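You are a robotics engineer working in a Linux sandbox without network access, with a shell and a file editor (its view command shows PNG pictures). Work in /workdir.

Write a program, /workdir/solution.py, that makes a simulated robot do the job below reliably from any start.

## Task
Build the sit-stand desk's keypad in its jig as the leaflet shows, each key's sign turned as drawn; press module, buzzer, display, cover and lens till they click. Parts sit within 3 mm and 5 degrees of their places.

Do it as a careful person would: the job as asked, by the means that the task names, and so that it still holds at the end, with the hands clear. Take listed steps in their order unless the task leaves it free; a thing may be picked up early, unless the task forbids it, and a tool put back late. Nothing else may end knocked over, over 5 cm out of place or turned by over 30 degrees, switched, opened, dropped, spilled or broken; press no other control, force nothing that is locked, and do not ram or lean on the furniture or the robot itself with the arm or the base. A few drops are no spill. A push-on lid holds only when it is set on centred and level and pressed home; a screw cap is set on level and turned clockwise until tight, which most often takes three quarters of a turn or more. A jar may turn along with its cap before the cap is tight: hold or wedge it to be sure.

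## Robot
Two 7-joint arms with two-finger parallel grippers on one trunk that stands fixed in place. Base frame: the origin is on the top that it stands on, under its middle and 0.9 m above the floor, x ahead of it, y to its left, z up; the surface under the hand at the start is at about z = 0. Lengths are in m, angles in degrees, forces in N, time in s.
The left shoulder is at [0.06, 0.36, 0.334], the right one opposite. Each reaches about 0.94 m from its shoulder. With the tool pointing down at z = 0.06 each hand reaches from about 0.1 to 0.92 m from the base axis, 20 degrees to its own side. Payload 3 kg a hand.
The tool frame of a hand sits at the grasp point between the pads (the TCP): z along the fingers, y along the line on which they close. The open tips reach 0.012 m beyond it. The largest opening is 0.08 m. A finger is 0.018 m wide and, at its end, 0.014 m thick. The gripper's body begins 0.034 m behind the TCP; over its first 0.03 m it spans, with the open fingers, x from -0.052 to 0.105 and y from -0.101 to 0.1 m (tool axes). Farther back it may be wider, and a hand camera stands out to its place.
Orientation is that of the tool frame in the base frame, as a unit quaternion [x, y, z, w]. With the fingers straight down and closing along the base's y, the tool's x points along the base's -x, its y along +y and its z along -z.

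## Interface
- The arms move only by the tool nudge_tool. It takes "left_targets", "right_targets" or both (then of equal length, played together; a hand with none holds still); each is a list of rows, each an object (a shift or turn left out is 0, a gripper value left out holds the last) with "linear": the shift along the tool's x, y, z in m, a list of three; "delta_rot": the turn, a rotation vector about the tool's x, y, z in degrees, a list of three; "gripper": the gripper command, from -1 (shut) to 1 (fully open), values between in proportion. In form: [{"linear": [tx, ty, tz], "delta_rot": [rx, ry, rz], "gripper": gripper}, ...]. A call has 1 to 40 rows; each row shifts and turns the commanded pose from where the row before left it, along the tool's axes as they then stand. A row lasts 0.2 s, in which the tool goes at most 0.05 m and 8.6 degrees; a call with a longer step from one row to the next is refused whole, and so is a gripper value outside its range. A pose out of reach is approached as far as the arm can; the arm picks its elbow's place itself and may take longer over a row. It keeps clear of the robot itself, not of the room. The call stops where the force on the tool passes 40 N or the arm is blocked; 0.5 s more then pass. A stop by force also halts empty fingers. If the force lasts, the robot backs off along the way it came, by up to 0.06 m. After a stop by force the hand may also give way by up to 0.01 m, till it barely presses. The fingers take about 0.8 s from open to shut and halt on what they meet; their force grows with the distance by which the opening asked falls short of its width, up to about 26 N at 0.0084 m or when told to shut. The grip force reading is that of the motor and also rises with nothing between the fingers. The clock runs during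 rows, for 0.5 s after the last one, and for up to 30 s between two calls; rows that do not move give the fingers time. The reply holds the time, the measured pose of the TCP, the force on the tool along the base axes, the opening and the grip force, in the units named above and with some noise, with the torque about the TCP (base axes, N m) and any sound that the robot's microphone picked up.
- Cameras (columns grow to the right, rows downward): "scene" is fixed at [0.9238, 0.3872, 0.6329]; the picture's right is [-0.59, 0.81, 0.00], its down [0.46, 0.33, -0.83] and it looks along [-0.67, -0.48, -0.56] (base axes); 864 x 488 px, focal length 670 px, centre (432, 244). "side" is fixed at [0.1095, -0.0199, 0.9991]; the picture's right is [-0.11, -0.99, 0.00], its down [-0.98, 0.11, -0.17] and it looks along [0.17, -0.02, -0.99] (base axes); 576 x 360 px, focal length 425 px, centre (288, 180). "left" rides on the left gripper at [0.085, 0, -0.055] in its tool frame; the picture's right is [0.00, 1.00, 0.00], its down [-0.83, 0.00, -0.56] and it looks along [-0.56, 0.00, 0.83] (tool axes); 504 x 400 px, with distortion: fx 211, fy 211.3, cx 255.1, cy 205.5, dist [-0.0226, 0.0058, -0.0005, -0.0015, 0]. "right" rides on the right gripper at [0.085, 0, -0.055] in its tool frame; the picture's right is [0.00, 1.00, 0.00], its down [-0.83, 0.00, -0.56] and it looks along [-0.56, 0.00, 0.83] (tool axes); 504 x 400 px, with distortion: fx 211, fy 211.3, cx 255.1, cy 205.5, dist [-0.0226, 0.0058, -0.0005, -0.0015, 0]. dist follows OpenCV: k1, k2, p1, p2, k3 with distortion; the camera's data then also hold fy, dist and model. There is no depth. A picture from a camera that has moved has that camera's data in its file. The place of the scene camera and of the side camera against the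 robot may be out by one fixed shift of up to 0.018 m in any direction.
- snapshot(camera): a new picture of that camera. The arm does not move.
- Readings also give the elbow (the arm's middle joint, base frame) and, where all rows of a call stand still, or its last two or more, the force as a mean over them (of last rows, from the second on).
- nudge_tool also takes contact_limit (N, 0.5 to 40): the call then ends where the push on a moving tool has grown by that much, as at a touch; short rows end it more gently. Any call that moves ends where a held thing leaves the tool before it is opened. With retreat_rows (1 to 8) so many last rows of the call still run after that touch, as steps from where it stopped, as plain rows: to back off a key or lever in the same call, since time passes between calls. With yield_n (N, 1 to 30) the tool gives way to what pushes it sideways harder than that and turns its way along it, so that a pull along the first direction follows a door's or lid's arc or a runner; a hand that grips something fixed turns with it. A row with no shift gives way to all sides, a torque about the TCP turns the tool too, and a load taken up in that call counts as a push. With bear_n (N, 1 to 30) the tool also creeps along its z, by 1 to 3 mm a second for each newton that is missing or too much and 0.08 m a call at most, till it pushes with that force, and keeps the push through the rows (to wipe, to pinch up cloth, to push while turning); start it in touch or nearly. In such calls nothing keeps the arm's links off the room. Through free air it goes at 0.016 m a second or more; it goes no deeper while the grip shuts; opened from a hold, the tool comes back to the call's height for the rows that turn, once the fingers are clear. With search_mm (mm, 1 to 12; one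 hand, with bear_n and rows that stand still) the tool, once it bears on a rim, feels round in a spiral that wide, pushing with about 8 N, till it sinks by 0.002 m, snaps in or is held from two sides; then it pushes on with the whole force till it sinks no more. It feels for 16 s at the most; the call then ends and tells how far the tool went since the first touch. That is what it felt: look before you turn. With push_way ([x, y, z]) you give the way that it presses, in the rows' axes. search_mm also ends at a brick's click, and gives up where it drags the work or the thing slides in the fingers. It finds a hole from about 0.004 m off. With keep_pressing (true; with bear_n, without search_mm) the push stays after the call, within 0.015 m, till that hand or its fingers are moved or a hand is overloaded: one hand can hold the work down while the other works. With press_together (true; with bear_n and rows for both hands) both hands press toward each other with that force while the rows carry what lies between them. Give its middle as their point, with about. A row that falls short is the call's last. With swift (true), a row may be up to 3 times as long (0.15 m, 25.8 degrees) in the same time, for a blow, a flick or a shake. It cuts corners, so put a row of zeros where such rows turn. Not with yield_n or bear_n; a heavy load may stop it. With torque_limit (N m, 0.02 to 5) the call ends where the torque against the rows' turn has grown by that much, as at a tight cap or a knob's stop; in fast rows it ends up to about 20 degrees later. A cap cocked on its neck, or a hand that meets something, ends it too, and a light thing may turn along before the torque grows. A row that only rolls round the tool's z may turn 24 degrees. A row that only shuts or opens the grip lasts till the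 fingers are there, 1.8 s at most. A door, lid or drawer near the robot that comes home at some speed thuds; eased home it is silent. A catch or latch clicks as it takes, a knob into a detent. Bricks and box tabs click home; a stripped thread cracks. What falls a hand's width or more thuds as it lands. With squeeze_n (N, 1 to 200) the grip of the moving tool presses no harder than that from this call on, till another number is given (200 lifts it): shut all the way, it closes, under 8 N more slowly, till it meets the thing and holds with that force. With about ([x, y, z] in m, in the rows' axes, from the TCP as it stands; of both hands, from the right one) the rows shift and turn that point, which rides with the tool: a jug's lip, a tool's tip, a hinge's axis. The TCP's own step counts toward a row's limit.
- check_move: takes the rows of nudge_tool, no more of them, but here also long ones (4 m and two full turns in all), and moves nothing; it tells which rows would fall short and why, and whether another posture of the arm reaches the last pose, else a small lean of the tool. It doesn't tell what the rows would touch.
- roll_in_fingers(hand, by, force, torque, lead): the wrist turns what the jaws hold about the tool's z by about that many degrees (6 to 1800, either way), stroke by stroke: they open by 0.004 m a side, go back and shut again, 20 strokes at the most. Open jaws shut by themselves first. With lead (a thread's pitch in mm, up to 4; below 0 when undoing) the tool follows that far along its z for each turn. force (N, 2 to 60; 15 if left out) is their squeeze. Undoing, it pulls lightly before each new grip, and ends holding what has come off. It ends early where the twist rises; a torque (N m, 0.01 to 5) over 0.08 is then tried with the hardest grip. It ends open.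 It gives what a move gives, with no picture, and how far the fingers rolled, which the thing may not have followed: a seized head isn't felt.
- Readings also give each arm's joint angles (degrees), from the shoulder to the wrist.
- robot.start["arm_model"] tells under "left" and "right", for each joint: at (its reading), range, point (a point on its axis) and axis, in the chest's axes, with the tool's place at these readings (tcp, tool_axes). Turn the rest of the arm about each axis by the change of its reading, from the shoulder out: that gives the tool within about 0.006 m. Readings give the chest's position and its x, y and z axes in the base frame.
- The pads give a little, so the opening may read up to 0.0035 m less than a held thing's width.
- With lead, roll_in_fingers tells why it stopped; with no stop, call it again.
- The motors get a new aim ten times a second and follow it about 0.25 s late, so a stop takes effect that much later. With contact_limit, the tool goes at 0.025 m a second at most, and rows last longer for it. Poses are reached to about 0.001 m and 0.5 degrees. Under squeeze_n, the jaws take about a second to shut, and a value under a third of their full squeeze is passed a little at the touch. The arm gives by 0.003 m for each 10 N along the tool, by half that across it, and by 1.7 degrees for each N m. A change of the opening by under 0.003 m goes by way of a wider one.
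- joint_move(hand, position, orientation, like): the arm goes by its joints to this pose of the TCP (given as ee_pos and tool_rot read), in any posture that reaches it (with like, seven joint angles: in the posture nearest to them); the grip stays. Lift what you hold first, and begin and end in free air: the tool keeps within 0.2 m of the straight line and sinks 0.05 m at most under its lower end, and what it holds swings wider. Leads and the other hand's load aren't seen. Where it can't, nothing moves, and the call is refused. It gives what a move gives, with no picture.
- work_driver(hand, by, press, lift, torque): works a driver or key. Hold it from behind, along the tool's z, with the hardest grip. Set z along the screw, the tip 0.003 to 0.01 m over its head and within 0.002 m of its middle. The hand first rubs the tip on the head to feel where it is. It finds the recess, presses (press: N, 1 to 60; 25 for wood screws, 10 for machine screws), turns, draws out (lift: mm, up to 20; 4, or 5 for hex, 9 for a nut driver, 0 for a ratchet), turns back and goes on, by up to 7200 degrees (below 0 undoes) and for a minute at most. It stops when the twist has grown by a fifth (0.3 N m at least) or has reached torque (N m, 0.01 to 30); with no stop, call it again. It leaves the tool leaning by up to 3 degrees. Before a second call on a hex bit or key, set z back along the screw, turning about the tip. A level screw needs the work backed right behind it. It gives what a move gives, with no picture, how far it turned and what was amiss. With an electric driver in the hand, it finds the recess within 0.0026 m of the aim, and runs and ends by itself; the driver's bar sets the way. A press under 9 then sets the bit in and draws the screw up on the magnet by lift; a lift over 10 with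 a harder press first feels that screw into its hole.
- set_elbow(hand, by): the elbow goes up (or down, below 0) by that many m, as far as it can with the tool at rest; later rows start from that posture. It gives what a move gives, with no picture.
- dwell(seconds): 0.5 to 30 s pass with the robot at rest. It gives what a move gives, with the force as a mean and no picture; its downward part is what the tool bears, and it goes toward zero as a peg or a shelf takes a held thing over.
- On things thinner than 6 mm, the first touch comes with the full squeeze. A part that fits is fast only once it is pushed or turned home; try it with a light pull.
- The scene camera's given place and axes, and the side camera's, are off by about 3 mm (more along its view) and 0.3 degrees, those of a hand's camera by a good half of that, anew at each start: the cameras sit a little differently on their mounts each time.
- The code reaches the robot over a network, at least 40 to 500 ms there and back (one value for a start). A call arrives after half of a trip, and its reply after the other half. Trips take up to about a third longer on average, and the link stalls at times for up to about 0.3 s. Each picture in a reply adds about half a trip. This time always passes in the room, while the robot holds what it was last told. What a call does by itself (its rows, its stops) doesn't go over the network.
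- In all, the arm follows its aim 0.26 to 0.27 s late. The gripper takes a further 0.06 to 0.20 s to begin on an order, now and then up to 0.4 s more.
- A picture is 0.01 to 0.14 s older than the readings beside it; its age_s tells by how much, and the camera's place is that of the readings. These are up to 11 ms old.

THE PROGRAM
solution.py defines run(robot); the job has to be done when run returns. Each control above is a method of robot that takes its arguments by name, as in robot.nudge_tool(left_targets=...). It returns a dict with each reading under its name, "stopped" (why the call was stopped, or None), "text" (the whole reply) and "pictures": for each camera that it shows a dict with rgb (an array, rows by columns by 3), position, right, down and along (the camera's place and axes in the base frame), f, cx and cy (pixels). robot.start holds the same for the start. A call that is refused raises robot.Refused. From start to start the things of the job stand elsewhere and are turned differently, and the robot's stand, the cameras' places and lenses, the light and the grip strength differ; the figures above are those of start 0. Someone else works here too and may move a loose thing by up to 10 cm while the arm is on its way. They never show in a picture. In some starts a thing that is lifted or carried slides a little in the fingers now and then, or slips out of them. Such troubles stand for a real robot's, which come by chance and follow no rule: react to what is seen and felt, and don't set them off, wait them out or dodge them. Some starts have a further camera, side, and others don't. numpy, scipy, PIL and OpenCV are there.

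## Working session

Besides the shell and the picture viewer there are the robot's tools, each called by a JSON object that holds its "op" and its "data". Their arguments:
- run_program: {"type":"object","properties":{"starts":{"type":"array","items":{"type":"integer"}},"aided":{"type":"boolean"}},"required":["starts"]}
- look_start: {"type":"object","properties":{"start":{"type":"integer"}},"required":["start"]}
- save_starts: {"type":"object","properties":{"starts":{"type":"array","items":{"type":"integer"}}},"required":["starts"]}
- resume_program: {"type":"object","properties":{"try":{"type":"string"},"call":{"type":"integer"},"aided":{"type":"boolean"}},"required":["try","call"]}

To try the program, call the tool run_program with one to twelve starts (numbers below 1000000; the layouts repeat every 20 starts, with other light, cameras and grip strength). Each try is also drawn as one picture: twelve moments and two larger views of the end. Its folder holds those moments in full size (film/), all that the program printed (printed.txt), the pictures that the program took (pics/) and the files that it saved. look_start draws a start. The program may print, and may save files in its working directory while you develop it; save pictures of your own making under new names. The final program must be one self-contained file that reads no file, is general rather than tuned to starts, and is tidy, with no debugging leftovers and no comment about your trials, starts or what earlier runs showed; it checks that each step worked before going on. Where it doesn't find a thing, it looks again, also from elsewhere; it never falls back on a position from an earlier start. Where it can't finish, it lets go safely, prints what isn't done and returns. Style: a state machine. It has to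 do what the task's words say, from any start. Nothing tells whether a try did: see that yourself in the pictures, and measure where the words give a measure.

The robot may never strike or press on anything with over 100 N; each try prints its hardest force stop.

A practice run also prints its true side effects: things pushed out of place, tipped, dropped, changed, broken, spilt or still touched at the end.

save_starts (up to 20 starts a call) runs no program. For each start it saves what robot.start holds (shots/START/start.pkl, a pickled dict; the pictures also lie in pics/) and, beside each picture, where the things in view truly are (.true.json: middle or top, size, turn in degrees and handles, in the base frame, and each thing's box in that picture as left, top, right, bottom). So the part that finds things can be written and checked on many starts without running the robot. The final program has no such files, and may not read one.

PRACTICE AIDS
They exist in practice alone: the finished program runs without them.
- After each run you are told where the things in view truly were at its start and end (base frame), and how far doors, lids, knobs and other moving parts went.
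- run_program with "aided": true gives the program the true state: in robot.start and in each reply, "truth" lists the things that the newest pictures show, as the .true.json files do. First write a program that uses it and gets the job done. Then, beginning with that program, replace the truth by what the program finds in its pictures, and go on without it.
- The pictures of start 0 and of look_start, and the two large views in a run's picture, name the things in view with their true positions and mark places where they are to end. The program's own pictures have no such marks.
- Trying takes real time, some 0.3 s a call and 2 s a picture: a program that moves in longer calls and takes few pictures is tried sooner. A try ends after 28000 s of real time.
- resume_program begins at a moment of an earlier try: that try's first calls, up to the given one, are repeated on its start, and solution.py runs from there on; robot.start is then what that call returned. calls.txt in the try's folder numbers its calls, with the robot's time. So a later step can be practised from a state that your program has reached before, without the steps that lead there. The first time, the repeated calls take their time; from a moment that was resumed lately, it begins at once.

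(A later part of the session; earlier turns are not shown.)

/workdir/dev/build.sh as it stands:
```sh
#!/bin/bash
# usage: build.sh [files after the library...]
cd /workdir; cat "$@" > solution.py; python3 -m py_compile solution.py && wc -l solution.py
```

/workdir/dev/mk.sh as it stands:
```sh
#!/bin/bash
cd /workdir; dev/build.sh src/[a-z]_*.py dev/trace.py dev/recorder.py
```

View /workdir/v/ver.png

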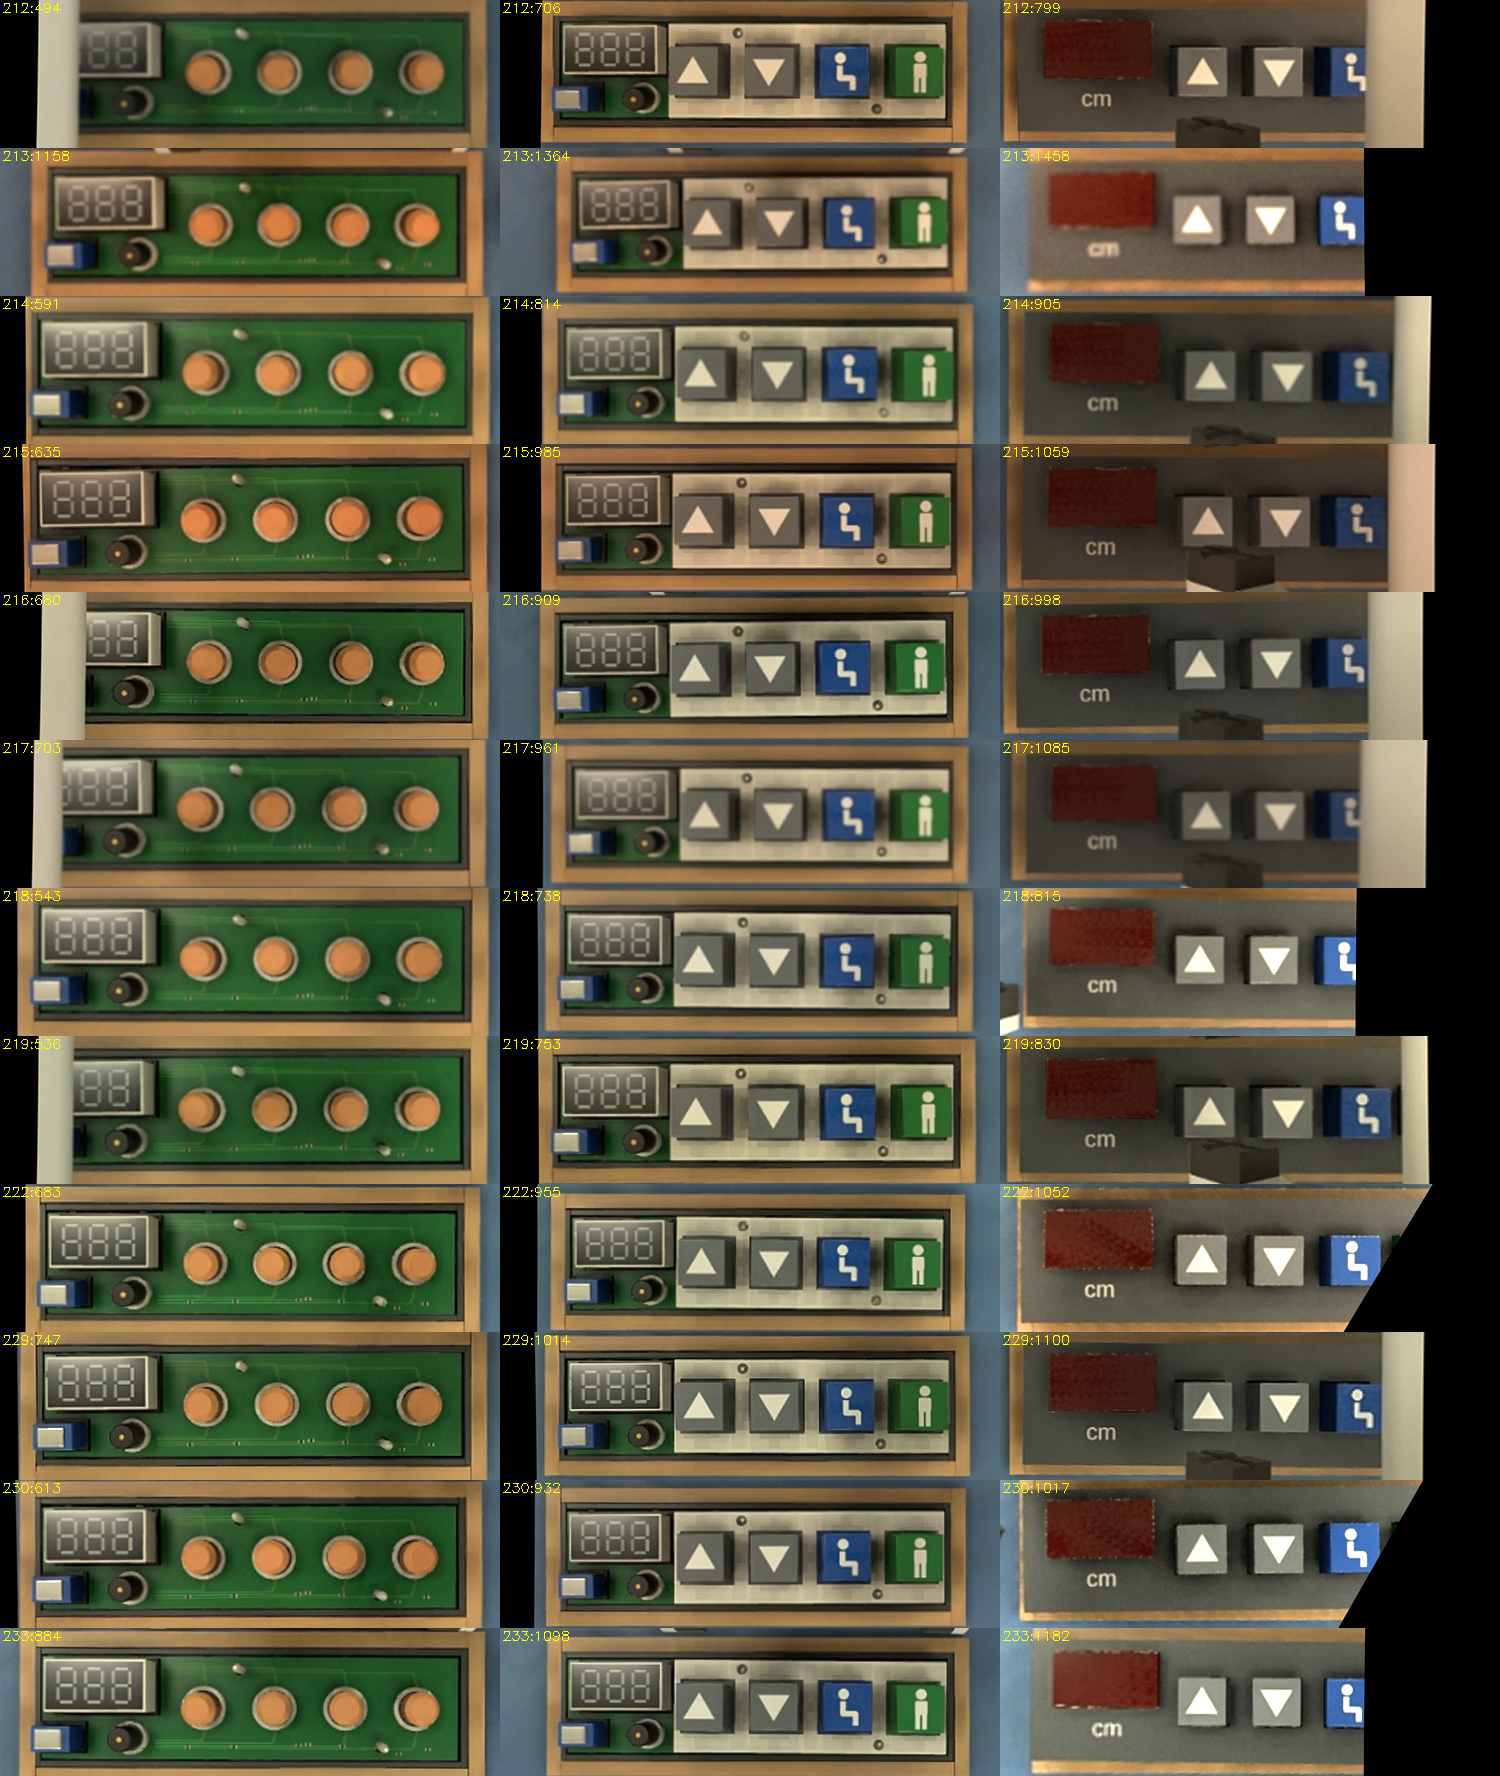

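```bash
cd /workdir; dev/mk.sh
```

```text
2420 solution.py
```

{"op": "run_program", "data": {"starts": [213,253,273,242,250,236,237,215,227,224], "aided": true}}

```text
start 213: the program ran to its end; ended at 273 s after 294 calls; force stops 0; side effects: none; picture: runs/046_start213/film.png
truly, at the start (base frame, m): circuit board middle [0.38, 0.285, 0.019], turned -90.0 degrees; key dome middle [0.122, 0.063, 0.005], turned -59.0 degrees; key dome middle [0.17, 0.444, 0.013], turned 48.0 degrees; key dome middle [0.12, 0.113, 0.005], turned -105.0 degrees; key dome middle [0.182, 0.351, 0.013], turned -90.0 degrees; key frame middle [0.29, 0.185, 0.013], turned -90.0 degrees; arrow keycap middle [0.375, 0.156, 0.016], turned -84.0 degrees; arrow keycap middle [0.244, -0.129, 0.016], turned 54.0 degrees; sit keycap middle [0.206, 0.004, 0.016], turned 116.0 degrees; stand keycap middle [0.191, -0.096, 0.016], turned -15.0 degrees; radio module middle [0.156, 0.299, 0.013], turned -146.0 degrees; buzzer middle [0.225, 0.354, 0.013], turned -75.0 degrees; height display middle [0.301, 0.453, 0.013], turned 128.0 degrees; keypad cover middle [0.38, 0.015, 0.015], turned -90.0 degrees; display lens middle [0.29, -0.112, 0.019], turned -90.0 degrees; keypad leaflet middle [0.583, 0.145, 0.133], turned -101.0 degrees
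truly, at the end (base frame, m): circuit board middle [0.38, 0.285, 0.019], turned -90.0 degrees; key dome middle [0.122, 0.063, 0.005], turned -59.0 degrees; key dome middle [0.17, 0.444, 0.013], turned 48.0 degrees; key dome middle [0.12, 0.113, 0.005], turned -105.0 degrees; key dome middle [0.182, 0.351, 0.013], turned -90.0 degrees; key frame middle [0.29, 0.185, 0.013], turned -90.0 degrees; arrow keycap middle [0.375, 0.156, 0.016], turned -84.0 degrees; arrow keycap middle [0.244, -0.129, 0.016], turned 54.0 degrees; sit keycap middle [0.206, 0.004, 0.016], turned 116.0 degrees; stand keycap middle [0.191, -0.096, 0.016], turned -15.0 degrees; radio module middle [0.156, 0.299, 0.013], turned -146.0 degrees; buzzer middle [0.225, 0.354, 0.013], turned -75.0 degrees; height display middle [0.301, 0.453, 0.013], turned 128.0 degrees; keypad cover middle [0.38, 0.015, 0.015], turned -90.0 degrees; display lens middle [0.29, -0.112, 0.019], turned -90.0 degrees; sponge middle [0.38, 0.61, 0.016]
EXC TypeError("<lambda>() got an unexpected keyword argument 'but'")
circuit board: <lambda>() got an unexpected keyword argument 'but'
EXC TypeError("<lambda>() got an unexpected keyword argument 'but'")
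circuit board: <lambda>() got an unexpected keyword argument 'but'
EXC TypeError("<lambda>() got an unexpected keyword argument 'but'")
circuit board: <lambda>() got an unexpected keyword argument 'but'
EXC TypeError("<lambda>() got an unexpected keyword argument 'but'")
circuit board: <lambda>() got an unexpected keyword argument 'but'
EXC TypeError("<lambda>() got an unexpected keyword argument 'but'")
circuit board: <lambda>() got an unexpected keyword argument 'but'
EXC TypeError("<lambda>() got an unexpected keyword argument 'but'")
circuit board: <lambda>() got an unexpected keyword argument 'but'
EXC TypeError("<lambda>() got an unexpected keyword argument 'but'")
circuit board: <lambda>() got an unexpected keyword argument 'but'
EXC TypeError("<lambda>() got an unexpected keyword argument 'but'")
circuit board: <lambda>() got an unexpected keyword argument 'but'
EXC TypeError("<lambda>() got an unexpected keyword argument 'but'")
circuit board: <lambda>() got an unexpected keyword argument 'but'
EXC TypeError("<lambda>() got an unexpected keyword argument 'but'")
circuit board: <lambda>() got an unexpected keyword argument 'but'
EXC TypeError("<lambda>() got an unexpected keyword argument 'but'")
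circuit board: <lambda>() got an unexpected keyword argument 'but'
EXC TypeError("<lambda>() got an unexpected keyword argument 'but'")
circuit board: <lambda>() got an unexpected keyword argument 'but'
EXC TypeError("<lambda>() got an unexpected keyword argument 'but'")
circuit board: <lambda>() got an unexpected keyword argument 'but'
Not done: circuit board, radio module, buzzer, display, key dome, key dome, key dome, key

start 253: the program ran to its end; ended at 311 s after 242 calls; force stops 0; side effects: none; picture: runs/046_start253/film.png
truly, at the start (base frame, m): circuit board middle [0.38, 0.285, 0.019], turned -90.0 degrees; key dome middle [0.122, 0.063, 0.005], turned -59.0 degrees; key dome middle [0.17, 0.444, 0.013], turned 48.0 degrees; key dome middle [0.12, 0.113, 0.005], turned -105.0 degrees; key dome middle [0.182, 0.351, 0.013], turned -90.0 degrees; key frame middle [0.29, 0.185, 0.013], turned -90.0 degrees; arrow keycap middle [0.375, 0.156, 0.016], turned -84.0 degrees; arrow keycap middle [0.244, -0.129, 0.016], turned 54.0 degrees; sit keycap middle [0.206, 0.004, 0.016], turned 116.0 degrees; stand keycap middle [0.191, -0.096, 0.016], turned -15.0 degrees; radio module middle [0.156, 0.299, 0.013], turned -146.0 degrees; buzzer middle [0.225, 0.354, 0.013], turned -75.0 degrees; height display middle [0.301, 0.453, 0.013], turned 128.0 degrees; keypad cover middle [0.38, 0.015, 0.015], turned -90.0 degrees; display lens middle [0.29, -0.112, 0.019], turned -90.0 degrees; keypad leaflet middle [0.583, 0.145, 0.133], turned -101.0 degrees
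truly, at the end (base frame, m): circuit board middle [0.38, 0.285, 0.019], turned -90.0 degrees; key dome middle [0.122, 0.063, 0.005], turned -59.0 degrees; key dome middle [0.17, 0.444, 0.013], turned 48.0 degrees; key dome middle [0.12, 0.113, 0.005], turned -105.0 degrees; key dome middle [0.182, 0.351, 0.013], turned -90.0 degrees; key frame middle [0.29, 0.185, 0.013], turned -90.0 degrees; arrow keycap middle [0.375, 0.156, 0.016], turned -84.0 degrees; arrow keycap middle [0.244, -0.129, 0.016], turned 54.0 degrees; sit keycap middle [0.206, 0.004, 0.016], turned 116.0 degrees; stand keycap middle [0.191, -0.096, 0.016], turned -15.0 degrees; radio module middle [0.156, 0.299, 0.013], turned -146.0 degrees; buzzer middle [0.225, 0.354, 0.013], turned -75.0 degrees; height display middle [0.301, 0.453, 0.013], turned 128.0 degrees; keypad cover middle [0.38, 0.015, 0.015], turned -90.0 degrees; display lens middle [0.29, -0.112, 0.019], turned -90.0 degrees; sponge middle [0.38, 0.61, 0.016]
truly, parts that move: spray bottle trigger turns from 0 (shut) to 20 (open) degrees: -0 at the start, -0 to -0 on the way, -0 at the end
EXC TypeError("<lambda>() got an unexpected keyword argument 'but'")
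circuit board: <lambda>() got an unexpected keyword argument 'but'
EXC TypeError("<lambda>() got an unexpected keyword argument 'but'")
circuit board: <lambda>() got an unexpected keyword argument 'but'
EXC TypeError("<lambda>() got an unexpected keyword argument 'but'")
circuit board: <lambda>() got an unexpected keyword argument 'but'
EXC TypeError("<lambda>() got an unexpected keyword argument 'but'")
circuit board: <lambda>() got an unexpected keyword argument 'but'
EXC TypeError("<lambda>() got an unexpected keyword argument 'but'")
circuit board: <lambda>() got an unexpected keyword argument 'but'
EXC TypeError("<lambda>() got an unexpected keyword argument 'but'")
circuit board: <lambda>() got an unexpected keyword argument 'but'
EXC TypeError("<lambda>() got an unexpected keyword argument 'but'")
circuit board: <lambda>() got an unexpected keyword argument 'but'
EXC TypeError("<lambda>() got an unexpected keyword argument 'but'")
circuit board: <lambda>() got an unexpected keyword argument 'but'
EXC TypeError("<lambda>() got an unexpected keyword argument 'but'")
circuit board: <lambda>() got an unexpected keyword argument 'but'
EXC TypeError("<lambda>() got an unexpected keyword argument 'but'")
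circuit board: <lambda>() got an unexpected keyword argument 'but'
EXC TypeError("<lambda>() got an unexpected keyword argument 'but'")
circuit board: <lambda>() got an unexpected keyword argument 'but'
EXC TypeError("<lambda>() got an unexpected keyword argument 'but'")
circuit board: <lambda>() got an unexpected keyword argument 'but'
EXC TypeError("<lambda>() got an unexpected keyword argument 'but'")
circuit board: <lambda>() got an unexpected keyword argument 'but'
Not done: circuit board, radio module, buzzer, display, key dome, key dome, key dome, key

start 273: the program ran to its end; ended at 274 s after 243 calls; force stops 0; side effects: none; picture: runs/046_start273/film.png
truly, at the start (base frame, m): circuit board middle [0.38, 0.285, 0.019], turned -90.0 degrees; key dome middle [0.122, 0.063, 0.005], turned -59.0 degrees; key dome middle [0.17, 0.444, 0.013], turned 48.0 degrees; key dome middle [0.12, 0.113, 0.005], turned -105.0 degrees; key dome middle [0.182, 0.351, 0.013], turned -90.0 degrees; key frame middle [0.29, 0.185, 0.013], turned -90.0 degrees; arrow keycap middle [0.375, 0.156, 0.016], turned -84.0 degrees; arrow keycap middle [0.244, -0.129, 0.016], turned 54.0 degrees; sit keycap middle [0.206, 0.004, 0.016], turned 116.0 degrees; stand keycap middle [0.191, -0.096, 0.016], turned -15.0 degrees; radio module middle [0.156, 0.299, 0.013], turned -146.0 degrees; buzzer middle [0.225, 0.354, 0.013], turned -75.0 degrees; height display middle [0.301, 0.453, 0.013], turned 128.0 degrees; keypad cover middle [0.38, 0.015, 0.015], turned -90.0 degrees; display lens middle [0.29, -0.112, 0.019], turned -90.0 degrees; keypad leaflet middle [0.583, 0.145, 0.133], turned -101.0 degrees
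truly, at the end (base frame, m): circuit board middle [0.38, 0.285, 0.019], turned -90.0 degrees; key dome middle [0.122, 0.063, 0.005], turned -59.0 degrees; key dome middle [0.17, 0.444, 0.013], turned 48.0 degrees; key dome middle [0.12, 0.113, 0.005], turned -105.0 degrees; key dome middle [0.182, 0.351, 0.013], turned -90.0 degrees; key frame middle [0.29, 0.185, 0.013], turned -90.0 degrees; arrow keycap middle [0.375, 0.156, 0.016], turned -84.0 degrees; arrow keycap middle [0.244, -0.129, 0.016], turned 54.0 degrees; sit keycap middle [0.206, 0.004, 0.016], turned 116.0 degrees; stand keycap middle [0.191, -0.096, 0.016], turned -15.0 degrees; radio module middle [0.156, 0.299, 0.013], turned -146.0 degrees; buzzer middle [0.225, 0.354, 0.013], turned -75.0 degrees; height display middle [0.301, 0.453, 0.013], turned 128.0 degrees; keypad cover middle [0.38, 0.015, 0.015], turned -90.0 degrees; display lens middle [0.29, -0.112, 0.019], turned -90.0 degrees; sponge middle [0.38, 0.61, 0.016]
truly, parts that move: spray bottle trigger turns from 0 (shut) to 20 (open) degrees: -0 at the start, -0 to -0 on the way, -0 at the end
EXC TypeError("<lambda>() got an unexpected keyword argument 'but'")
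circuit board: <lambda>() got an unexpected keyword argument 'but'
EXC TypeError("<lambda>() got an unexpected keyword argument 'but'")
circuit board: <lambda>() got an unexpected keyword argument 'but'
EXC TypeError("<lambda>() got an unexpected keyword argument 'but'")
circuit board: <lambda>() got an unexpected keyword argument 'but'
EXC TypeError("<lambda>() got an unexpected keyword argument 'but'")
circuit board: <lambda>() got an unexpected keyword argument 'but'
EXC TypeError("<lambda>() got an unexpected keyword argument 'but'")
circuit board: <lambda>() got an unexpected keyword argument 'but'
EXC TypeError("<lambda>() got an unexpected keyword argument 'but'")
circuit board: <lambda>() got an unexpected keyword argument 'but'
EXC TypeError("<lambda>() got an unexpected keyword argument 'but'")
circuit board: <lambda>() got an unexpected keyword argument 'but'
EXC TypeError("<lambda>() got an unexpected keyword argument 'but'")
circuit board: <lambda>() got an unexpected keyword argument 'but'
EXC TypeError("<lambda>() got an unexpected keyword argument 'but'")
circuit board: <lambda>() got an unexpected keyword argument 'but'
EXC TypeError("<lambda>() got an unexpected keyword argument 'but'")
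circuit board: <lambda>() got an unexpected keyword argument 'but'
EXC TypeError("<lambda>() got an unexpected keyword argument 'but'")
circuit board: <lambda>() got an unexpected keyword argument 'but'
EXC TypeError("<lambda>() got an unexpected keyword argument 'but'")
circuit board: <lambda>() got an unexpected keyword argument 'but'
EXC TypeError("<lambda>() got an unexpected keyword argument 'but'")
circuit board: <lambda>() got an unexpected keyword argument 'but'
Not done: circuit board, radio module, buzzer, display, key dome, key dome, key dome, key

start 242: the program ran to its end; ended at 342 s after 350 calls; force stops 0; side effects: none; picture: runs/046_start242/film.png
truly, at the start (base frame, m): circuit board middle [0.38, 0.235, 0.019], turned -90.0 degrees; key dome middle [0.333, 0.448, 0.005], turned 134.0 degrees; key dome middle [0.45, 0.312, 0.005], turned -81.0 degrees; key dome middle [0.149, 0.058, 0.013], turned -95.0 degrees; key dome middle [0.224, 0.349, 0.013], turned -51.0 degrees; key frame middle [0.312, 0.146, 0.013], turned -88.0 degrees; arrow keycap middle [0.433, 0.092, 0.014], turned -77.0 degrees; arrow keycap middle [0.203, -0.136, 0.016], turned -179.0 degrees; sit keycap middle [0.244, -0.158, 0.016], turned 94.0 degrees; stand keycap middle [0.302, -0.054, 0.016], turned -180.0 degrees; radio module middle [0.271, 0.401, 0.013], turned 32.0 degrees; buzzer middle [0.292, 0.285, 0.013], turned 61.0 degrees; height display middle [0.313, 0.337, 0.013], turned 129.0 degrees; keypad cover middle [0.376, -0.137, 0.015], turned -82.0 degrees; display lens middle [0.29, -0.162, 0.019], turned -90.0 degrees; spray bottle trigger middle [0.662, 0.408, 0.225], turned to -0.0 degrees (shut 0.0, open 20.0)
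truly, at the end (base frame, m): circuit board middle [0.38, 0.235, 0.019], turned -90.0 degrees; key dome middle [0.333, 0.448, 0.005], turned 134.0 degrees; key dome middle [0.45, 0.312, 0.005], turned -81.0 degrees; key dome middle [0.149, 0.058, 0.013], turned -95.0 degrees; key dome middle [0.224, 0.349, 0.013], turned -51.0 degrees; key frame middle [0.312, 0.146, 0.013], turned -88.0 degrees; arrow keycap middle [0.433, 0.092, 0.014], turned -77.0 degrees; arrow keycap middle [0.203, -0.136, 0.016], turned -179.0 degrees; sit keycap middle [0.244, -0.158, 0.016], turned 94.0 degrees; stand keycap middle [0.302, -0.054, 0.016], turned -180.0 degrees; radio module middle [0.271, 0.401, 0.013], turned 32.0 degrees; buzzer middle [0.292, 0.285, 0.013], turned 61.0 degrees; height display middle [0.313, 0.337, 0.013], turned 129.0 degrees; keypad cover middle [0.376, -0.137, 0.015], turned -82.0 degrees; display lens middle [0.29, -0.162, 0.019], turned -90.0 degrees; sponge middle [0.38, 0.56, 0.016]
truly, parts that move: spray bottle trigger turns from 0 (shut) to 20 (open) degrees: -0 at the start, -0 to -0 on the way, -0 at the end
keypad: stopped in row 18 (left hand): the arm was blocked (arm near the robot's body); th
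EXC TypeError("<lambda>() got an unexpected keyword argument 'but'")
circuit board: <lambda>() got an unexpected keyword argument 'but'
EXC TypeError("<lambda>() got an unexpected keyword argument 'but'")
circuit board: <lambda>() got an unexpected keyword argument 'but'
EXC TypeError("<lambda>() got an unexpected keyword argument 'but'")
circuit board: <lambda>() got an unexpected keyword argument 'but'
EXC TypeError("<lambda>() got an unexpected keyword argument 'but'")
circuit board: <lambda>() got an unexpected keyword argument 'but'
EXC TypeError("<lambda>() got an unexpected keyword argument 'but'")
circuit board: <lambda>() got an unexpected keyword argument 'but'
EXC TypeError("<lambda>() got an unexpected keyword argument 'but'")
circuit board: <lambda>() got an unexpected keyword argument 'but'
EXC TypeError("<lambda>() got an unexpected keyword argument 'but'")
circuit board: <lambda>() got an unexpected keyword argument 'but'
EXC TypeError("<lambda>() got an unexpected keyword argument 'but'")
circuit board: <lambda>() got an unexpected keyword argument 'but'
EXC TypeError("<lambda>() got an unexpected keyword argument 'but'")
circuit board: <lambda>() got an unexpected keyword argument 'but'
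EXC TypeError("<lambda>() got an unexpected keyword argument 'but'")
circuit board: <lambda>() got an unexpected keyword argument 'but'
EXC TypeError("<lambda>() got an unexpected keyword argument 'but'")
circuit board: <lambda>() got an unexpected keyword argument 'but'
EXC TypeError("<lambda>() got an unexpected keyword argument 'but'")
circuit board: <lambda>() got an unexpected keyword argument 'but'
EXC TypeError("<lambda>() got an unexpected keyword argument 'but'")
circuit board: <lambda>() got an unexpected keyword argument 'but'
Not done: circuit board, radio module, buzzer, display, key dome, key dome, key dome, key

start 250: the program ran to its end; ended at 246 s after 255 calls; force stops 0; side effects: none; picture: runs/046_start250/film.png
truly, at the start (base frame, m): circuit board middle [0.38, 0.235, 0.019], turned -90.0 degrees; key dome middle [0.434, 0.077, 0.005], turned 58.0 degrees; key dome middle [0.358, 0.379, 0.013], turned -107.0 degrees; key dome middle [0.27, 0.033, 0.013], turned -2.0 degrees; key dome middle [0.326, 0.267, 0.013], turned -58.0 degrees; key frame middle [0.29, 0.135, 0.013], turned -90.0 degrees; arrow keycap middle [0.225, -0.174, 0.016], turned 89.0 degrees; arrow keycap middle [0.273, -0.265, 0.008], turned 151.0 degrees; sit keycap middle [0.212, -0.22, 0.013], turned 99.0 degrees; stand keycap middle [0.264, -0.085, 0.016], turned -16.0 degrees; radio module middle [0.182, 0.342, 0.013], turned 139.0 degrees; buzzer middle [0.157, 0.397, 0.013], turned 131.0 degrees; height display middle [0.167, 0.246, 0.013], turned 105.0 degrees; keypad cover middle [0.388, -0.169, 0.015], turned -75.0 degrees; display lens middle [0.29, -0.162, 0.019], turned -90.0 degrees; spray bottle trigger middle [0.617, 0.383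, 0.225], turned to -0.0 degrees (shut 0.0, open 20.0)
truly, at the end (base frame, m): circuit board middle [0.38, 0.235, 0.019], turned -90.0 degrees; key dome middle [0.434, 0.077, 0.005], turned 58.0 degrees; key dome middle [0.358, 0.379, 0.013], turned -107.0 degrees; key dome middle [0.27, 0.033, 0.013], turned -2.0 degrees; key dome middle [0.326, 0.267, 0.013], turned -58.0 degrees; key frame middle [0.29, 0.135, 0.013], turned -90.0 degrees; arrow keycap middle [0.225, -0.174, 0.016], turned 89.0 degrees; arrow keycap middle [0.273, -0.265, 0.008], turned 151.0 degrees; sit keycap middle [0.212, -0.22, 0.013], turned 99.0 degrees; stand keycap middle [0.264, -0.085, 0.016], turned -16.0 degrees; radio module middle [0.182, 0.342, 0.013], turned 139.0 degrees; buzzer middle [0.157, 0.397, 0.013], turned 131.0 degrees; height display middle [0.167, 0.246, 0.013], turned 105.0 degrees; keypad cover middle [0.388, -0.169, 0.015], turned -75.0 degrees; display lens middle [0.29, -0.162, 0.019], turned -90.0 degrees; blue microfibre cloth middle [0.559, -0.4, 0.009]
truly, parts that move: spray bottle trigger turns from 0 (shut) to 20 (open) degrees: -0 at the start, -0 to -0 on the way, -0 at the end
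EXC TypeError("<lambda>() got an unexpected keyword argument 'but'")
circuit board: <lambda>() got an unexpected keyword argument 'but'
EXC TypeError("<lambda>() got an unexpected keyword argument 'but'")
circuit board: <lambda>() got an unexpected keyword argument 'but'
EXC TypeError("<lambda>() got an unexpected keyword argument 'but'")
circuit board: <lambda>() got an unexpected keyword argument 'but'
EXC TypeError("<lambda>() got an unexpected keyword argument 'but'")
circuit board: <lambda>() got an unexpected keyword argument 'but'
EXC TypeError("<lambda>() got an unexpected keyword argument 'but'")
circuit board: <lambda>() got an unexpected keyword argument 'but'
EXC TypeError("<lambda>() got an unexpected keyword argument 'but'")
circuit board: <lambda>() got an unexpected keyword argument 'but'
EXC TypeError("<lambda>() got an unexpected keyword argument 'but'")
circuit board: <lambda>() got an unexpected keyword argument 'but'
EXC TypeError("<lambda>() got an unexpected keyword argument 'but'")
circuit board: <lambda>() got an unexpected keyword argument 'but'
EXC TypeError("<lambda>() got an unexpected keyword argument 'but'")
circuit board: <lambda>() got an unexpected keyword argument 'but'
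EXC TypeError("<lambda>() got an unexpected keyword argument 'but'")
circuit board: <lambda>() got an unexpected keyword argument 'but'
EXC TypeError("<lambda>() got an unexpected keyword argument 'but'")
circuit board: <lambda>() got an unexpected keyword argument 'but'
EXC TypeError("<lambda>() got an unexpected keyword argument 'but'")
circuit board: <lambda>() got an unexpected keyword argument 'but'
EXC TypeError("<lambda>() got an unexpected keyword argument 'but'")
circuit board: <lambda>() got an unexpected keyword argument 'but'
Not done: circuit board, radio module, buzzer, display, key dome, key dome, key dome, key

start 236: the program ran to its end; ended at 236 s after 250 calls; force stops 0; side effects: none; picture: runs/046_start236/film.png
truly, at the start (base frame, m): circuit board middle [0.38, 0.135, 0.019], turned -90.0 degrees; key dome middle [0.312, 0.203, 0.013], turned -121.0 degrees; key dome middle [0.438, 0.029, 0.008], turned -86.0 degrees; key dome middle [0.307, 0.115, 0.013], turned -152.0 degrees; key dome middle [0.203, 0.268, 0.013], turned 81.0 degrees; key frame middle [0.29, -0.048, 0.013], turned 114.0 degrees; arrow keycap middle [0.291, -0.207, 0.016], turned -172.0 degrees; arrow keycap middle [0.304, -0.325, 0.013], turned 30.0 degrees; sit keycap middle [0.332, -0.268, 0.016], turned 74.0 degrees; stand keycap middle [0.247, -0.287, 0.016], turned 11.0 degrees; radio module middle [0.183, 0.172, 0.013], turned -99.0 degrees; buzzer middle [0.164, 0.279, 0.013], turned 177.0 degrees; height display middle [0.311, 0.304, 0.013], turned 172.0 degrees; keypad cover middle [0.38, -0.135, 0.015], turned -90.0 degrees; display lens middle [0.29, -0.262, 0.019], turned -90.0 degrees; spray bottle trigger middle [0.664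, 0.302, 0.225], turned to -0.0 degrees (shut 0.0, open 20.0)
truly, at the end (base frame, m): circuit board middle [0.38, 0.135, 0.019], turned -90.0 degrees; key dome middle [0.312, 0.203, 0.013], turned -121.0 degrees; key dome middle [0.438, 0.029, 0.008], turned -86.0 degrees; key dome middle [0.307, 0.115, 0.013], turned -152.0 degrees; key dome middle [0.203, 0.268, 0.013], turned 81.0 degrees; key frame middle [0.29, -0.048, 0.013], turned 114.0 degrees; arrow keycap middle [0.291, -0.207, 0.016], turned -172.0 degrees; arrow keycap middle [0.304, -0.325, 0.013], turned 30.0 degrees; sit keycap middle [0.332, -0.268, 0.016], turned 74.0 degrees; stand keycap middle [0.247, -0.287, 0.016], turned 11.0 degrees; radio module middle [0.183, 0.172, 0.013], turned -99.0 degrees; height display middle [0.311, 0.304, 0.013], turned 172.0 degrees; keypad cover middle [0.38, -0.135, 0.015], turned -90.0 degrees; display lens middle [0.29, -0.262, 0.019], turned -90.0 degrees; sponge middle [0.38, 0.46, 0.016]; blue microfibre cloth middle [0.559, -0.5, 0.009]
truly, parts that move: spray bottle trigger turns from 0 (shut) to 20 (open) degrees: -0 at the start, -0 to -0 on the way, -0 at the end
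EXC TypeError("<lambda>() got an unexpected keyword argument 'but'")
circuit board: <lambda>() got an unexpected keyword argument 'but'
EXC TypeError("<lambda>() got an unexpected keyword argument 'but'")
circuit board: <lambda>() got an unexpected keyword argument 'but'
EXC TypeError("<lambda>() got an unexpected keyword argument 'but'")
circuit board: <lambda>() got an unexpected keyword argument 'but'
EXC TypeError("<lambda>() got an unexpected keyword argument 'but'")
circuit board: <lambda>() got an unexpected keyword argument 'but'
EXC TypeError("<lambda>() got an unexpected keyword argument 'but'")
circuit board: <lambda>() got an unexpected keyword argument 'but'
EXC TypeError("<lambda>() got an unexpected keyword argument 'but'")
circuit board: <lambda>() got an unexpected keyword argument 'but'
EXC TypeError("<lambda>() got an unexpected keyword argument 'but'")
circuit board: <lambda>() got an unexpected keyword argument 'but'
EXC TypeError("<lambda>() got an unexpected keyword argument 'but'")
circuit board: <lambda>() got an unexpected keyword argument 'but'
EXC TypeError("<lambda>() got an unexpected keyword argument 'but'")
circuit board: <lambda>() got an unexpected keyword argument 'but'
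EXC TypeError("<lambda>() got an unexpected keyword argument 'but'")
circuit board: <lambda>() got an unexpected keyword argument 'but'
EXC TypeError("<lambda>() got an unexpected keyword argument 'but'")
circuit board: <lambda>() got an unexpected keyword argument 'but'
EXC TypeError("<lambda>() got an unexpected keyword argument 'but'")
circuit board: <lambda>() got an unexpected keyword argument 'but'
EXC TypeError("<lambda>() got an unexpected keyword argument 'but'")
circuit board: <lambda>() got an unexpected keyword argument 'but'
Not done: circuit board, radio module, buzzer, display, key dome, key dome, key dome, key

start 237: the program ran to its end; ended at 310 s after 258 calls; force stops 0; side effects: none; picture: runs/046_start237/film.png
truly, at the start (base frame, m): circuit board middle [0.43, 0.085, 0.019], turned -90.0 degrees; key dome middle [0.183, 0.011, 0.008], turned -94.0 degrees; key dome middle [0.176, -0.112, 0.005], turned 49.0 degrees; key dome middle [0.195, 0.287, 0.005], turned 136.0 degrees; key dome middle [0.393, 0.258, 0.013], turned -63.0 degrees; key frame middle [0.34, -0.015, 0.013], turned -90.0 degrees; arrow keycap middle [0.305, -0.241, 0.016], turned 60.0 degrees; arrow keycap middle [0.21, -0.296, 0.016], turned -23.0 degrees; sit keycap middle [0.202, -0.347, 0.016], turned 16.0 degrees; stand keycap middle [0.219, -0.227, 0.016], turned -123.0 degrees; radio module middle [0.485, -0.025, 0.005], turned -85.0 degrees; buzzer middle [0.201, 0.05, 0.013], turned -83.0 degrees; height display middle [0.205, 0.159, 0.013], turned -58.0 degrees; keypad cover middle [0.43, -0.185, 0.015], turned -90.0 degrees; display lens middle [0.34, -0.312, 0.019], turned -90.0 degrees; spray bottle trigger middle [0.667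, 0.262, 0.225], turned to -0.0 degrees (shut 0.0, open 20.0)
truly, at the end (base frame, m): circuit board middle [0.43, 0.085, 0.019], turned -90.0 degrees; key dome middle [0.183, 0.011, 0.008], turned -94.0 degrees; key dome middle [0.176, -0.112, 0.005], turned 49.0 degrees; key dome middle [0.195, 0.287, 0.005], turned 136.0 degrees; key dome middle [0.393, 0.258, 0.013], turned -63.0 degrees; key frame middle [0.34, -0.015, 0.013], turned -90.0 degrees; arrow keycap middle [0.305, -0.241, 0.016], turned 60.0 degrees; arrow keycap middle [0.21, -0.296, 0.016], turned -23.0 degrees; sit keycap middle [0.202, -0.347, 0.016], turned 16.0 degrees; stand keycap middle [0.219, -0.227, 0.016], turned -123.0 degrees; radio module middle [0.485, -0.025, 0.005], turned -85.0 degrees; buzzer middle [0.201, 0.05, 0.013], turned -83.0 degrees; height display middle [0.205, 0.159, 0.013], turned -58.0 degrees; keypad cover middle [0.43, -0.185, 0.015], turned -90.0 degrees; display lens middle [0.34, -0.312, 0.019], turned -90.0 degrees; sponge middle [0.43, 0.41, 0.016]
truly, parts that move: spray bottle trigger turns from 0 (shut) to 20 (open) degrees: -0 at the start, -0 to -0 on the way, -0 at the end
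EXC TypeError("<lambda>() got an unexpected keyword argument 'but'")
circuit board: <lambda>() got an unexpected keyword argument 'but'
EXC TypeError("<lambda>() got an unexpected keyword argument 'but'")
circuit board: <lambda>() got an unexpected keyword argument 'but'
EXC TypeError("<lambda>() got an unexpected keyword argument 'but'")
circuit board: <lambda>() got an unexpected keyword argument 'but'
EXC TypeError("<lambda>() got an unexpected keyword argument 'but'")
circuit board: <lambda>() got an unexpected keyword argument 'but'
EXC TypeError("<lambda>() got an unexpected keyword argument 'but'")
circuit board: <lambda>() got an unexpected keyword argument 'but'
EXC TypeError("<lambda>() got an unexpected keyword argument 'but'")
circuit board: <lambda>() got an unexpected keyword argument 'but'
EXC TypeError("<lambda>() got an unexpected keyword argument 'but'")
circuit board: <lambda>() got an unexpected keyword argument 'but'
EXC TypeError("<lambda>() got an unexpected keyword argument 'but'")
circuit board: <lambda>() got an unexpected keyword argument 'but'
EXC TypeError("<lambda>() got an unexpected keyword argument 'but'")
circuit board: <lambda>() got an unexpected keyword argument 'but'
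EXC TypeError("<lambda>() got an unexpected keyword argument 'but'")
circuit board: <lambda>() got an unexpected keyword argument 'but'
EXC TypeError("<lambda>() got an unexpected keyword argument 'but'")
circuit board: <lambda>() got an unexpected keyword argument 'but'
EXC TypeError("<lambda>() got an unexpected keyword argument 'but'")
circuit board: <lambda>() got an unexpected keyword argument 'but'
EXC TypeError("<lambda>() got an unexpected keyword argument 'but'")
circuit board: <lambda>() got an unexpected keyword argument 'but'
Not done: circuit board, radio module, buzzer, display, key dome, key dome, key dome, key

start 215: the program ran to its end; ended at 329 s after 332 calls; force stops 0; side effects: none; picture: runs/046_start215/film.png
truly, at the start (base frame, m): circuit board middle [0.43, 0.085, 0.019], turned -90.0 degrees; key dome middle [0.21, 0.203, 0.013], turned 146.0 degrees; key dome middle [0.293, 0.102, 0.013], turned -85.0 degrees; key dome middle [0.247, -0.183, 0.013], turned -77.0 degrees; key dome middle [0.271, 0.232, 0.013], turned -113.0 degrees; key frame middle [0.34, -0.015, 0.013], turned -90.0 degrees; arrow keycap middle [0.189, -0.205, 0.014], turned 96.0 degrees; arrow keycap middle [0.31, -0.111, 0.016], turned -94.0 degrees; sit keycap middle [0.273, -0.32, 0.016], turned -75.0 degrees; stand keycap middle [0.329, -0.163, 0.016], turned -23.0 degrees; radio module middle [0.364, 0.255, 0.013], turned -112.0 degrees; buzzer middle [0.485, -0.039, 0.005], turned -45.0 degrees; height display middle [0.263, 0.325, 0.005], turned -11.0 degrees; keypad cover middle [0.43, -0.185, 0.015], turned -90.0 degrees; display lens middle [0.34, -0.312, 0.019], turned -90.0 degrees; spray bottle trigger middle [0.716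, 0.231, 0.225], turned to -0.0 degrees (shut 0.0, open 20.0)
truly, at the end (base frame, m): circuit board middle [0.43, 0.085, 0.019], turned -90.0 degrees; key dome middle [0.21, 0.203, 0.013], turned 146.0 degrees; key dome middle [0.293, 0.102, 0.013], turned -85.0 degrees; key dome middle [0.247, -0.183, 0.013], turned -77.0 degrees; key dome middle [0.271, 0.232, 0.013], turned -113.0 degrees; key frame middle [0.34, -0.015, 0.013], turned -90.0 degrees; arrow keycap middle [0.189, -0.205, 0.014], turned 96.0 degrees; arrow keycap middle [0.31, -0.111, 0.016], turned -94.0 degrees; sit keycap middle [0.273, -0.32, 0.016], turned -75.0 degrees; stand keycap middle [0.329, -0.163, 0.016], turned -23.0 degrees; radio module middle [0.364, 0.255, 0.013], turned -112.0 degrees; buzzer middle [0.485, -0.039, 0.005], turned -45.0 degrees; height display middle [0.263, 0.325, 0.005], turned -11.0 degrees; keypad cover middle [0.43, -0.185, 0.015], turned -90.0 degrees; display lens middle [0.34, -0.312, 0.019], turned -90.0 degrees; sponge middle [0.43, 0.41, 0.016]
truly, parts that move: spray bottle trigger turns from 0 (shut) to 20 (open) degrees: -0 at the start, -0 to -0 on the way, -0 at the end
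EXC TypeError("<lambda>() got an unexpected keyword argument 'but'")
circuit board: <lambda>() got an unexpected keyword argument 'but'
EXC TypeError("<lambda>() got an unexpected keyword argument 'but'")
circuit board: <lambda>() got an unexpected keyword argument 'but'
EXC TypeError("<lambda>() got an unexpected keyword argument 'but'")
circuit board: <lambda>() got an unexpected keyword argument 'but'
EXC TypeError("<lambda>() got an unexpected keyword argument 'but'")
circuit board: <lambda>() got an unexpected keyword argument 'but'
EXC TypeError("<lambda>() got an unexpected keyword argument 'but'")
circuit board: <lambda>() got an unexpected keyword argument 'but'
EXC TypeError("<lambda>() got an unexpected keyword argument 'but'")
circuit board: <lambda>() got an unexpected keyword argument 'but'
EXC TypeError("<lambda>() got an unexpected keyword argument 'but'")
circuit board: <lambda>() got an unexpected keyword argument 'but'
EXC TypeError("<lambda>() got an unexpected keyword argument 'but'")
circuit board: <lambda>() got an unexpected keyword argument 'but'
EXC TypeError("<lambda>() got an unexpected keyword argument 'but'")
circuit board: <lambda>() got an unexpected keyword argument 'but'
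EXC TypeError("<lambda>() got an unexpected keyword argument 'but'")
circuit board: <lambda>() got an unexpected keyword argument 'but'
EXC TypeError("<lambda>() got an unexpected keyword argument 'but'")
circuit board: <lambda>() got an unexpected keyword argument 'but'
EXC TypeError("<lambda>() got an unexpected keyword argument 'but'")
circuit board: <lambda>() got an unexpected keyword argument 'but'
EXC TypeError("<lambda>() got an unexpected keyword argument 'but'")
circuit board: <lambda>() got an unexpected keyword argument 'but'
Not done: circuit board, radio module, buzzer, display, key dome, key dome, key dome, key

start 227: the program ran to its end; ended at 238 s after 258 calls; force stops 0; side effects: none; picture: runs/046_start227/film.png
truly, at the start (base frame, m): circuit board middle [0.43, 0.185, 0.019], turned -90.0 degrees; key dome middle [0.3, 0.326, 0.013], turned -1.0 degrees; key dome middle [0.23, 0.3, 0.013], turned 38.0 degrees; key dome middle [0.335, -0.039, 0.013], turned -34.0 degrees; key dome middle [0.186, 0.233, 0.008], turned 90.0 degrees; key frame middle [0.354, 0.171, 0.013], turned -90.0 degrees; arrow keycap middle [0.252, -0.312, 0.008], turned 136.0 degrees; arrow keycap middle [0.216, -0.266, 0.015], turned 161.0 degrees; sit keycap middle [0.26, -0.195, 0.016], turned 103.0 degrees; stand keycap middle [0.365, -0.123, 0.016], turned -40.0 degrees; radio module middle [0.267, 0.351, 0.013], turned 152.0 degrees; buzzer middle [0.355, 0.293, 0.013], turned 46.0 degrees; height display middle [0.339, 0.378, 0.009], turned 19.0 degrees; keypad cover middle [0.43, -0.085, 0.015], turned -90.0 degrees; display lens middle [0.34, -0.212, 0.019], turned -90.0 degrees; spray bottle trigger middle [0.707, 0.34, 0.225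], turned to -0.0 degrees (shut 0.0, open 20.0)
truly, at the end (base frame, m): circuit board middle [0.43, 0.185, 0.019], turned -90.0 degrees; key dome middle [0.3, 0.326, 0.013], turned -1.0 degrees; key dome middle [0.23, 0.3, 0.013], turned 38.0 degrees; key dome middle [0.335, -0.039, 0.013], turned -34.0 degrees; key dome middle [0.186, 0.233, 0.008], turned 90.0 degrees; key frame middle [0.354, 0.171, 0.013], turned -90.0 degrees; arrow keycap middle [0.252, -0.312, 0.008], turned 136.0 degrees; arrow keycap middle [0.216, -0.266, 0.015], turned 161.0 degrees; sit keycap middle [0.26, -0.195, 0.016], turned 103.0 degrees; stand keycap middle [0.365, -0.123, 0.016], turned -40.0 degrees; radio module middle [0.267, 0.351, 0.013], turned 152.0 degrees; height display middle [0.339, 0.378, 0.009], turned 19.0 degrees; keypad cover middle [0.43, -0.085, 0.015], turned -90.0 degrees; display lens middle [0.34, -0.212, 0.019], turned -90.0 degrees; sponge middle [0.43, 0.51, 0.016]; blue microfibre cloth middle [0.609, -0.45, 0.009]
truly, parts that move: spray bottle trigger turns from 0 (shut) to 20 (open) degrees: -0 at the start, -0 to -0 on the way, -0 at the end
EXC TypeError("<lambda>() got an unexpected keyword argument 'but'")
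circuit board: <lambda>() got an unexpected keyword argument 'but'
EXC TypeError("<lambda>() got an unexpected keyword argument 'but'")
circuit board: <lambda>() got an unexpected keyword argument 'but'
EXC TypeError("<lambda>() got an unexpected keyword argument 'but'")
circuit board: <lambda>() got an unexpected keyword argument 'but'
EXC TypeError("<lambda>() got an unexpected keyword argument 'but'")
circuit board: <lambda>() got an unexpected keyword argument 'but'
EXC TypeError("<lambda>() got an unexpected keyword argument 'but'")
circuit board: <lambda>() got an unexpected keyword argument 'but'
EXC TypeError("<lambda>() got an unexpected keyword argument 'but'")
circuit board: <lambda>() got an unexpected keyword argument 'but'
EXC TypeError("<lambda>() got an unexpected keyword argument 'but'")
circuit board: <lambda>() got an unexpected keyword argument 'but'
EXC TypeError("<lambda>() got an unexpected keyword argument 'but'")
circuit board: <lambda>() got an unexpected keyword argument 'but'
EXC TypeError("<lambda>() got an unexpected keyword argument 'but'")
circuit board: <lambda>() got an unexpected keyword argument 'but'
EXC TypeError("<lambda>() got an unexpected keyword argument 'but'")
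circuit board: <lambda>() got an unexpected keyword argument 'but'
EXC TypeError("<lambda>() got an unexpected keyword argument 'but'")
circuit board: <lambda>() got an unexpected keyword argument 'but'
EXC TypeError("<lambda>() got an unexpected keyword argument 'but'")
circuit board: <lambda>() got an unexpected keyword argument 'but'
EXC TypeError("<lambda>() got an unexpected keyword argument 'but'")
circuit board: <lambda>() got an unexpected keyword argument 'but'
Not done: circuit board, radio module, buzzer, display, key dome, key dome, key dome, key

start 224: the program ran to its end; ended at 258 s after 258 calls; force stops 0; side effects: none; picture: runs/046_start224/film.png
truly, at the start (base frame, m): circuit board middle [0.43, 0.185, 0.019], turned -90.0 degrees; key dome middle [0.485, 0.055, 0.005], turned 66.0 degrees; key dome middle [0.328, 0.373, 0.008], turned 175.0 degrees; key dome middle [0.311, 0.316, 0.013], turned 12.0 degrees; key dome middle [0.199, 0.191, 0.013], turned 62.0 degrees; key frame middle [0.339, 0.051, 0.013], turned 113.0 degrees; arrow keycap middle [0.277, -0.365, 0.008], turned -51.0 degrees; arrow keycap middle [0.358, -0.072, 0.016], turned -56.0 degrees; sit keycap middle [0.332, -0.144, 0.016], turned -178.0 degrees; stand keycap middle [0.27, -0.274, 0.013], turned -121.0 degrees; radio module middle [0.309, 0.175, 0.013], turned -16.0 degrees; buzzer middle [0.494, 0.127, 0.005], turned -168.0 degrees; height display middle [0.372, 0.369, 0.011], turned -94.0 degrees; keypad cover middle [0.443, -0.096, 0.015], turned 89.0 degrees; display lens middle [0.34, -0.212, 0.019], turned -90.0 degrees; spray bottle trigger middle [0.742, 0.386, 0.225], turned to -0.0 degrees (shut 0.0, open 20.0)
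truly, at the end (base frame, m): circuit board middle [0.43, 0.185, 0.019], turned -90.0 degrees; key dome middle [0.485, 0.055, 0.005], turned 66.0 degrees; key dome middle [0.328, 0.373, 0.008], turned 175.0 degrees; key dome middle [0.311, 0.316, 0.013], turned 12.0 degrees; key dome middle [0.199, 0.191, 0.013], turned 62.0 degrees; key frame middle [0.339, 0.051, 0.013], turned 113.0 degrees; arrow keycap middle [0.277, -0.365, 0.008], turned -51.0 degrees; arrow keycap middle [0.358, -0.072, 0.016], turned -56.0 degrees; sit keycap middle [0.332, -0.144, 0.016], turned -178.0 degrees; stand keycap middle [0.27, -0.274, 0.013], turned -121.0 degrees; radio module middle [0.309, 0.175, 0.013], turned -16.0 degrees; height display middle [0.372, 0.369, 0.011], turned -94.0 degrees; keypad cover middle [0.443, -0.096, 0.015], turned 89.0 degrees; display lens middle [0.34, -0.212, 0.019], turned -90.0 degrees; sponge middle [0.43, 0.51, 0.016]; blue microfibre cloth middle [0.609, -0.45, 0.009]
truly, parts that move: spray bottle trigger turns from 0 (shut) to 20 (open) degrees: -0 at the start, -0 to -0 on the way, -0 at the end
EXC TypeError("<lambda>() got an unexpected keyword argument 'but'")
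circuit board: <lambda>() got an unexpected keyword argument 'but'
EXC TypeError("<lambda>() got an unexpected keyword argument 'but'")
circuit board: <lambda>() got an unexpected keyword argument 'but'
EXC TypeError("<lambda>() got an unexpected keyword argument 'but'")
circuit board: <lambda>() got an unexpected keyword argument 'but'
EXC TypeError("<lambda>() got an unexpected keyword argument 'but'")
circuit board: <lambda>() got an unexpected keyword argument 'but'
EXC TypeError("<lambda>() got an unexpected keyword argument 'but'")
circuit board: <lambda>() got an unexpected keyword argument 'but'
EXC TypeError("<lambda>() got an unexpected keyword argument 'but'")
circuit board: <lambda>() got an unexpected keyword argument 'but'
EXC TypeError("<lambda>() got an unexpected keyword argument 'but'")
circuit board: <lambda>() got an unexpected keyword argument 'but'
EXC TypeError("<lambda>() got an unexpected keyword argument 'but'")
circuit board: <lambda>() got an unexpected keyword argument 'but'
EXC TypeError("<lambda>() got an unexpected keyword argument 'but'")
circuit board: <lambda>() got an unexpected keyword argument 'but'
EXC TypeError("<lambda>() got an unexpected keyword argument 'but'")
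circuit board: <lambda>() got an unexpected keyword argument 'but'
EXC TypeError("<lambda>() got an unexpected keyword argument 'but'")
circuit board: <lambda>() got an unexpected keyword argument 'but'
EXC TypeError("<lambda>() got an unexpected keyword argument 'but'")
circuit board: <lambda>() got an unexpected keyword argument 'but'
EXC TypeError("<lambda>() got an unexpected keyword argument 'but'")
circuit board: <lambda>() got an unexpected keyword argument 'but'
Not done: circuit board, radio module, buzzer, display, key dome, key dome, key dome, key
```

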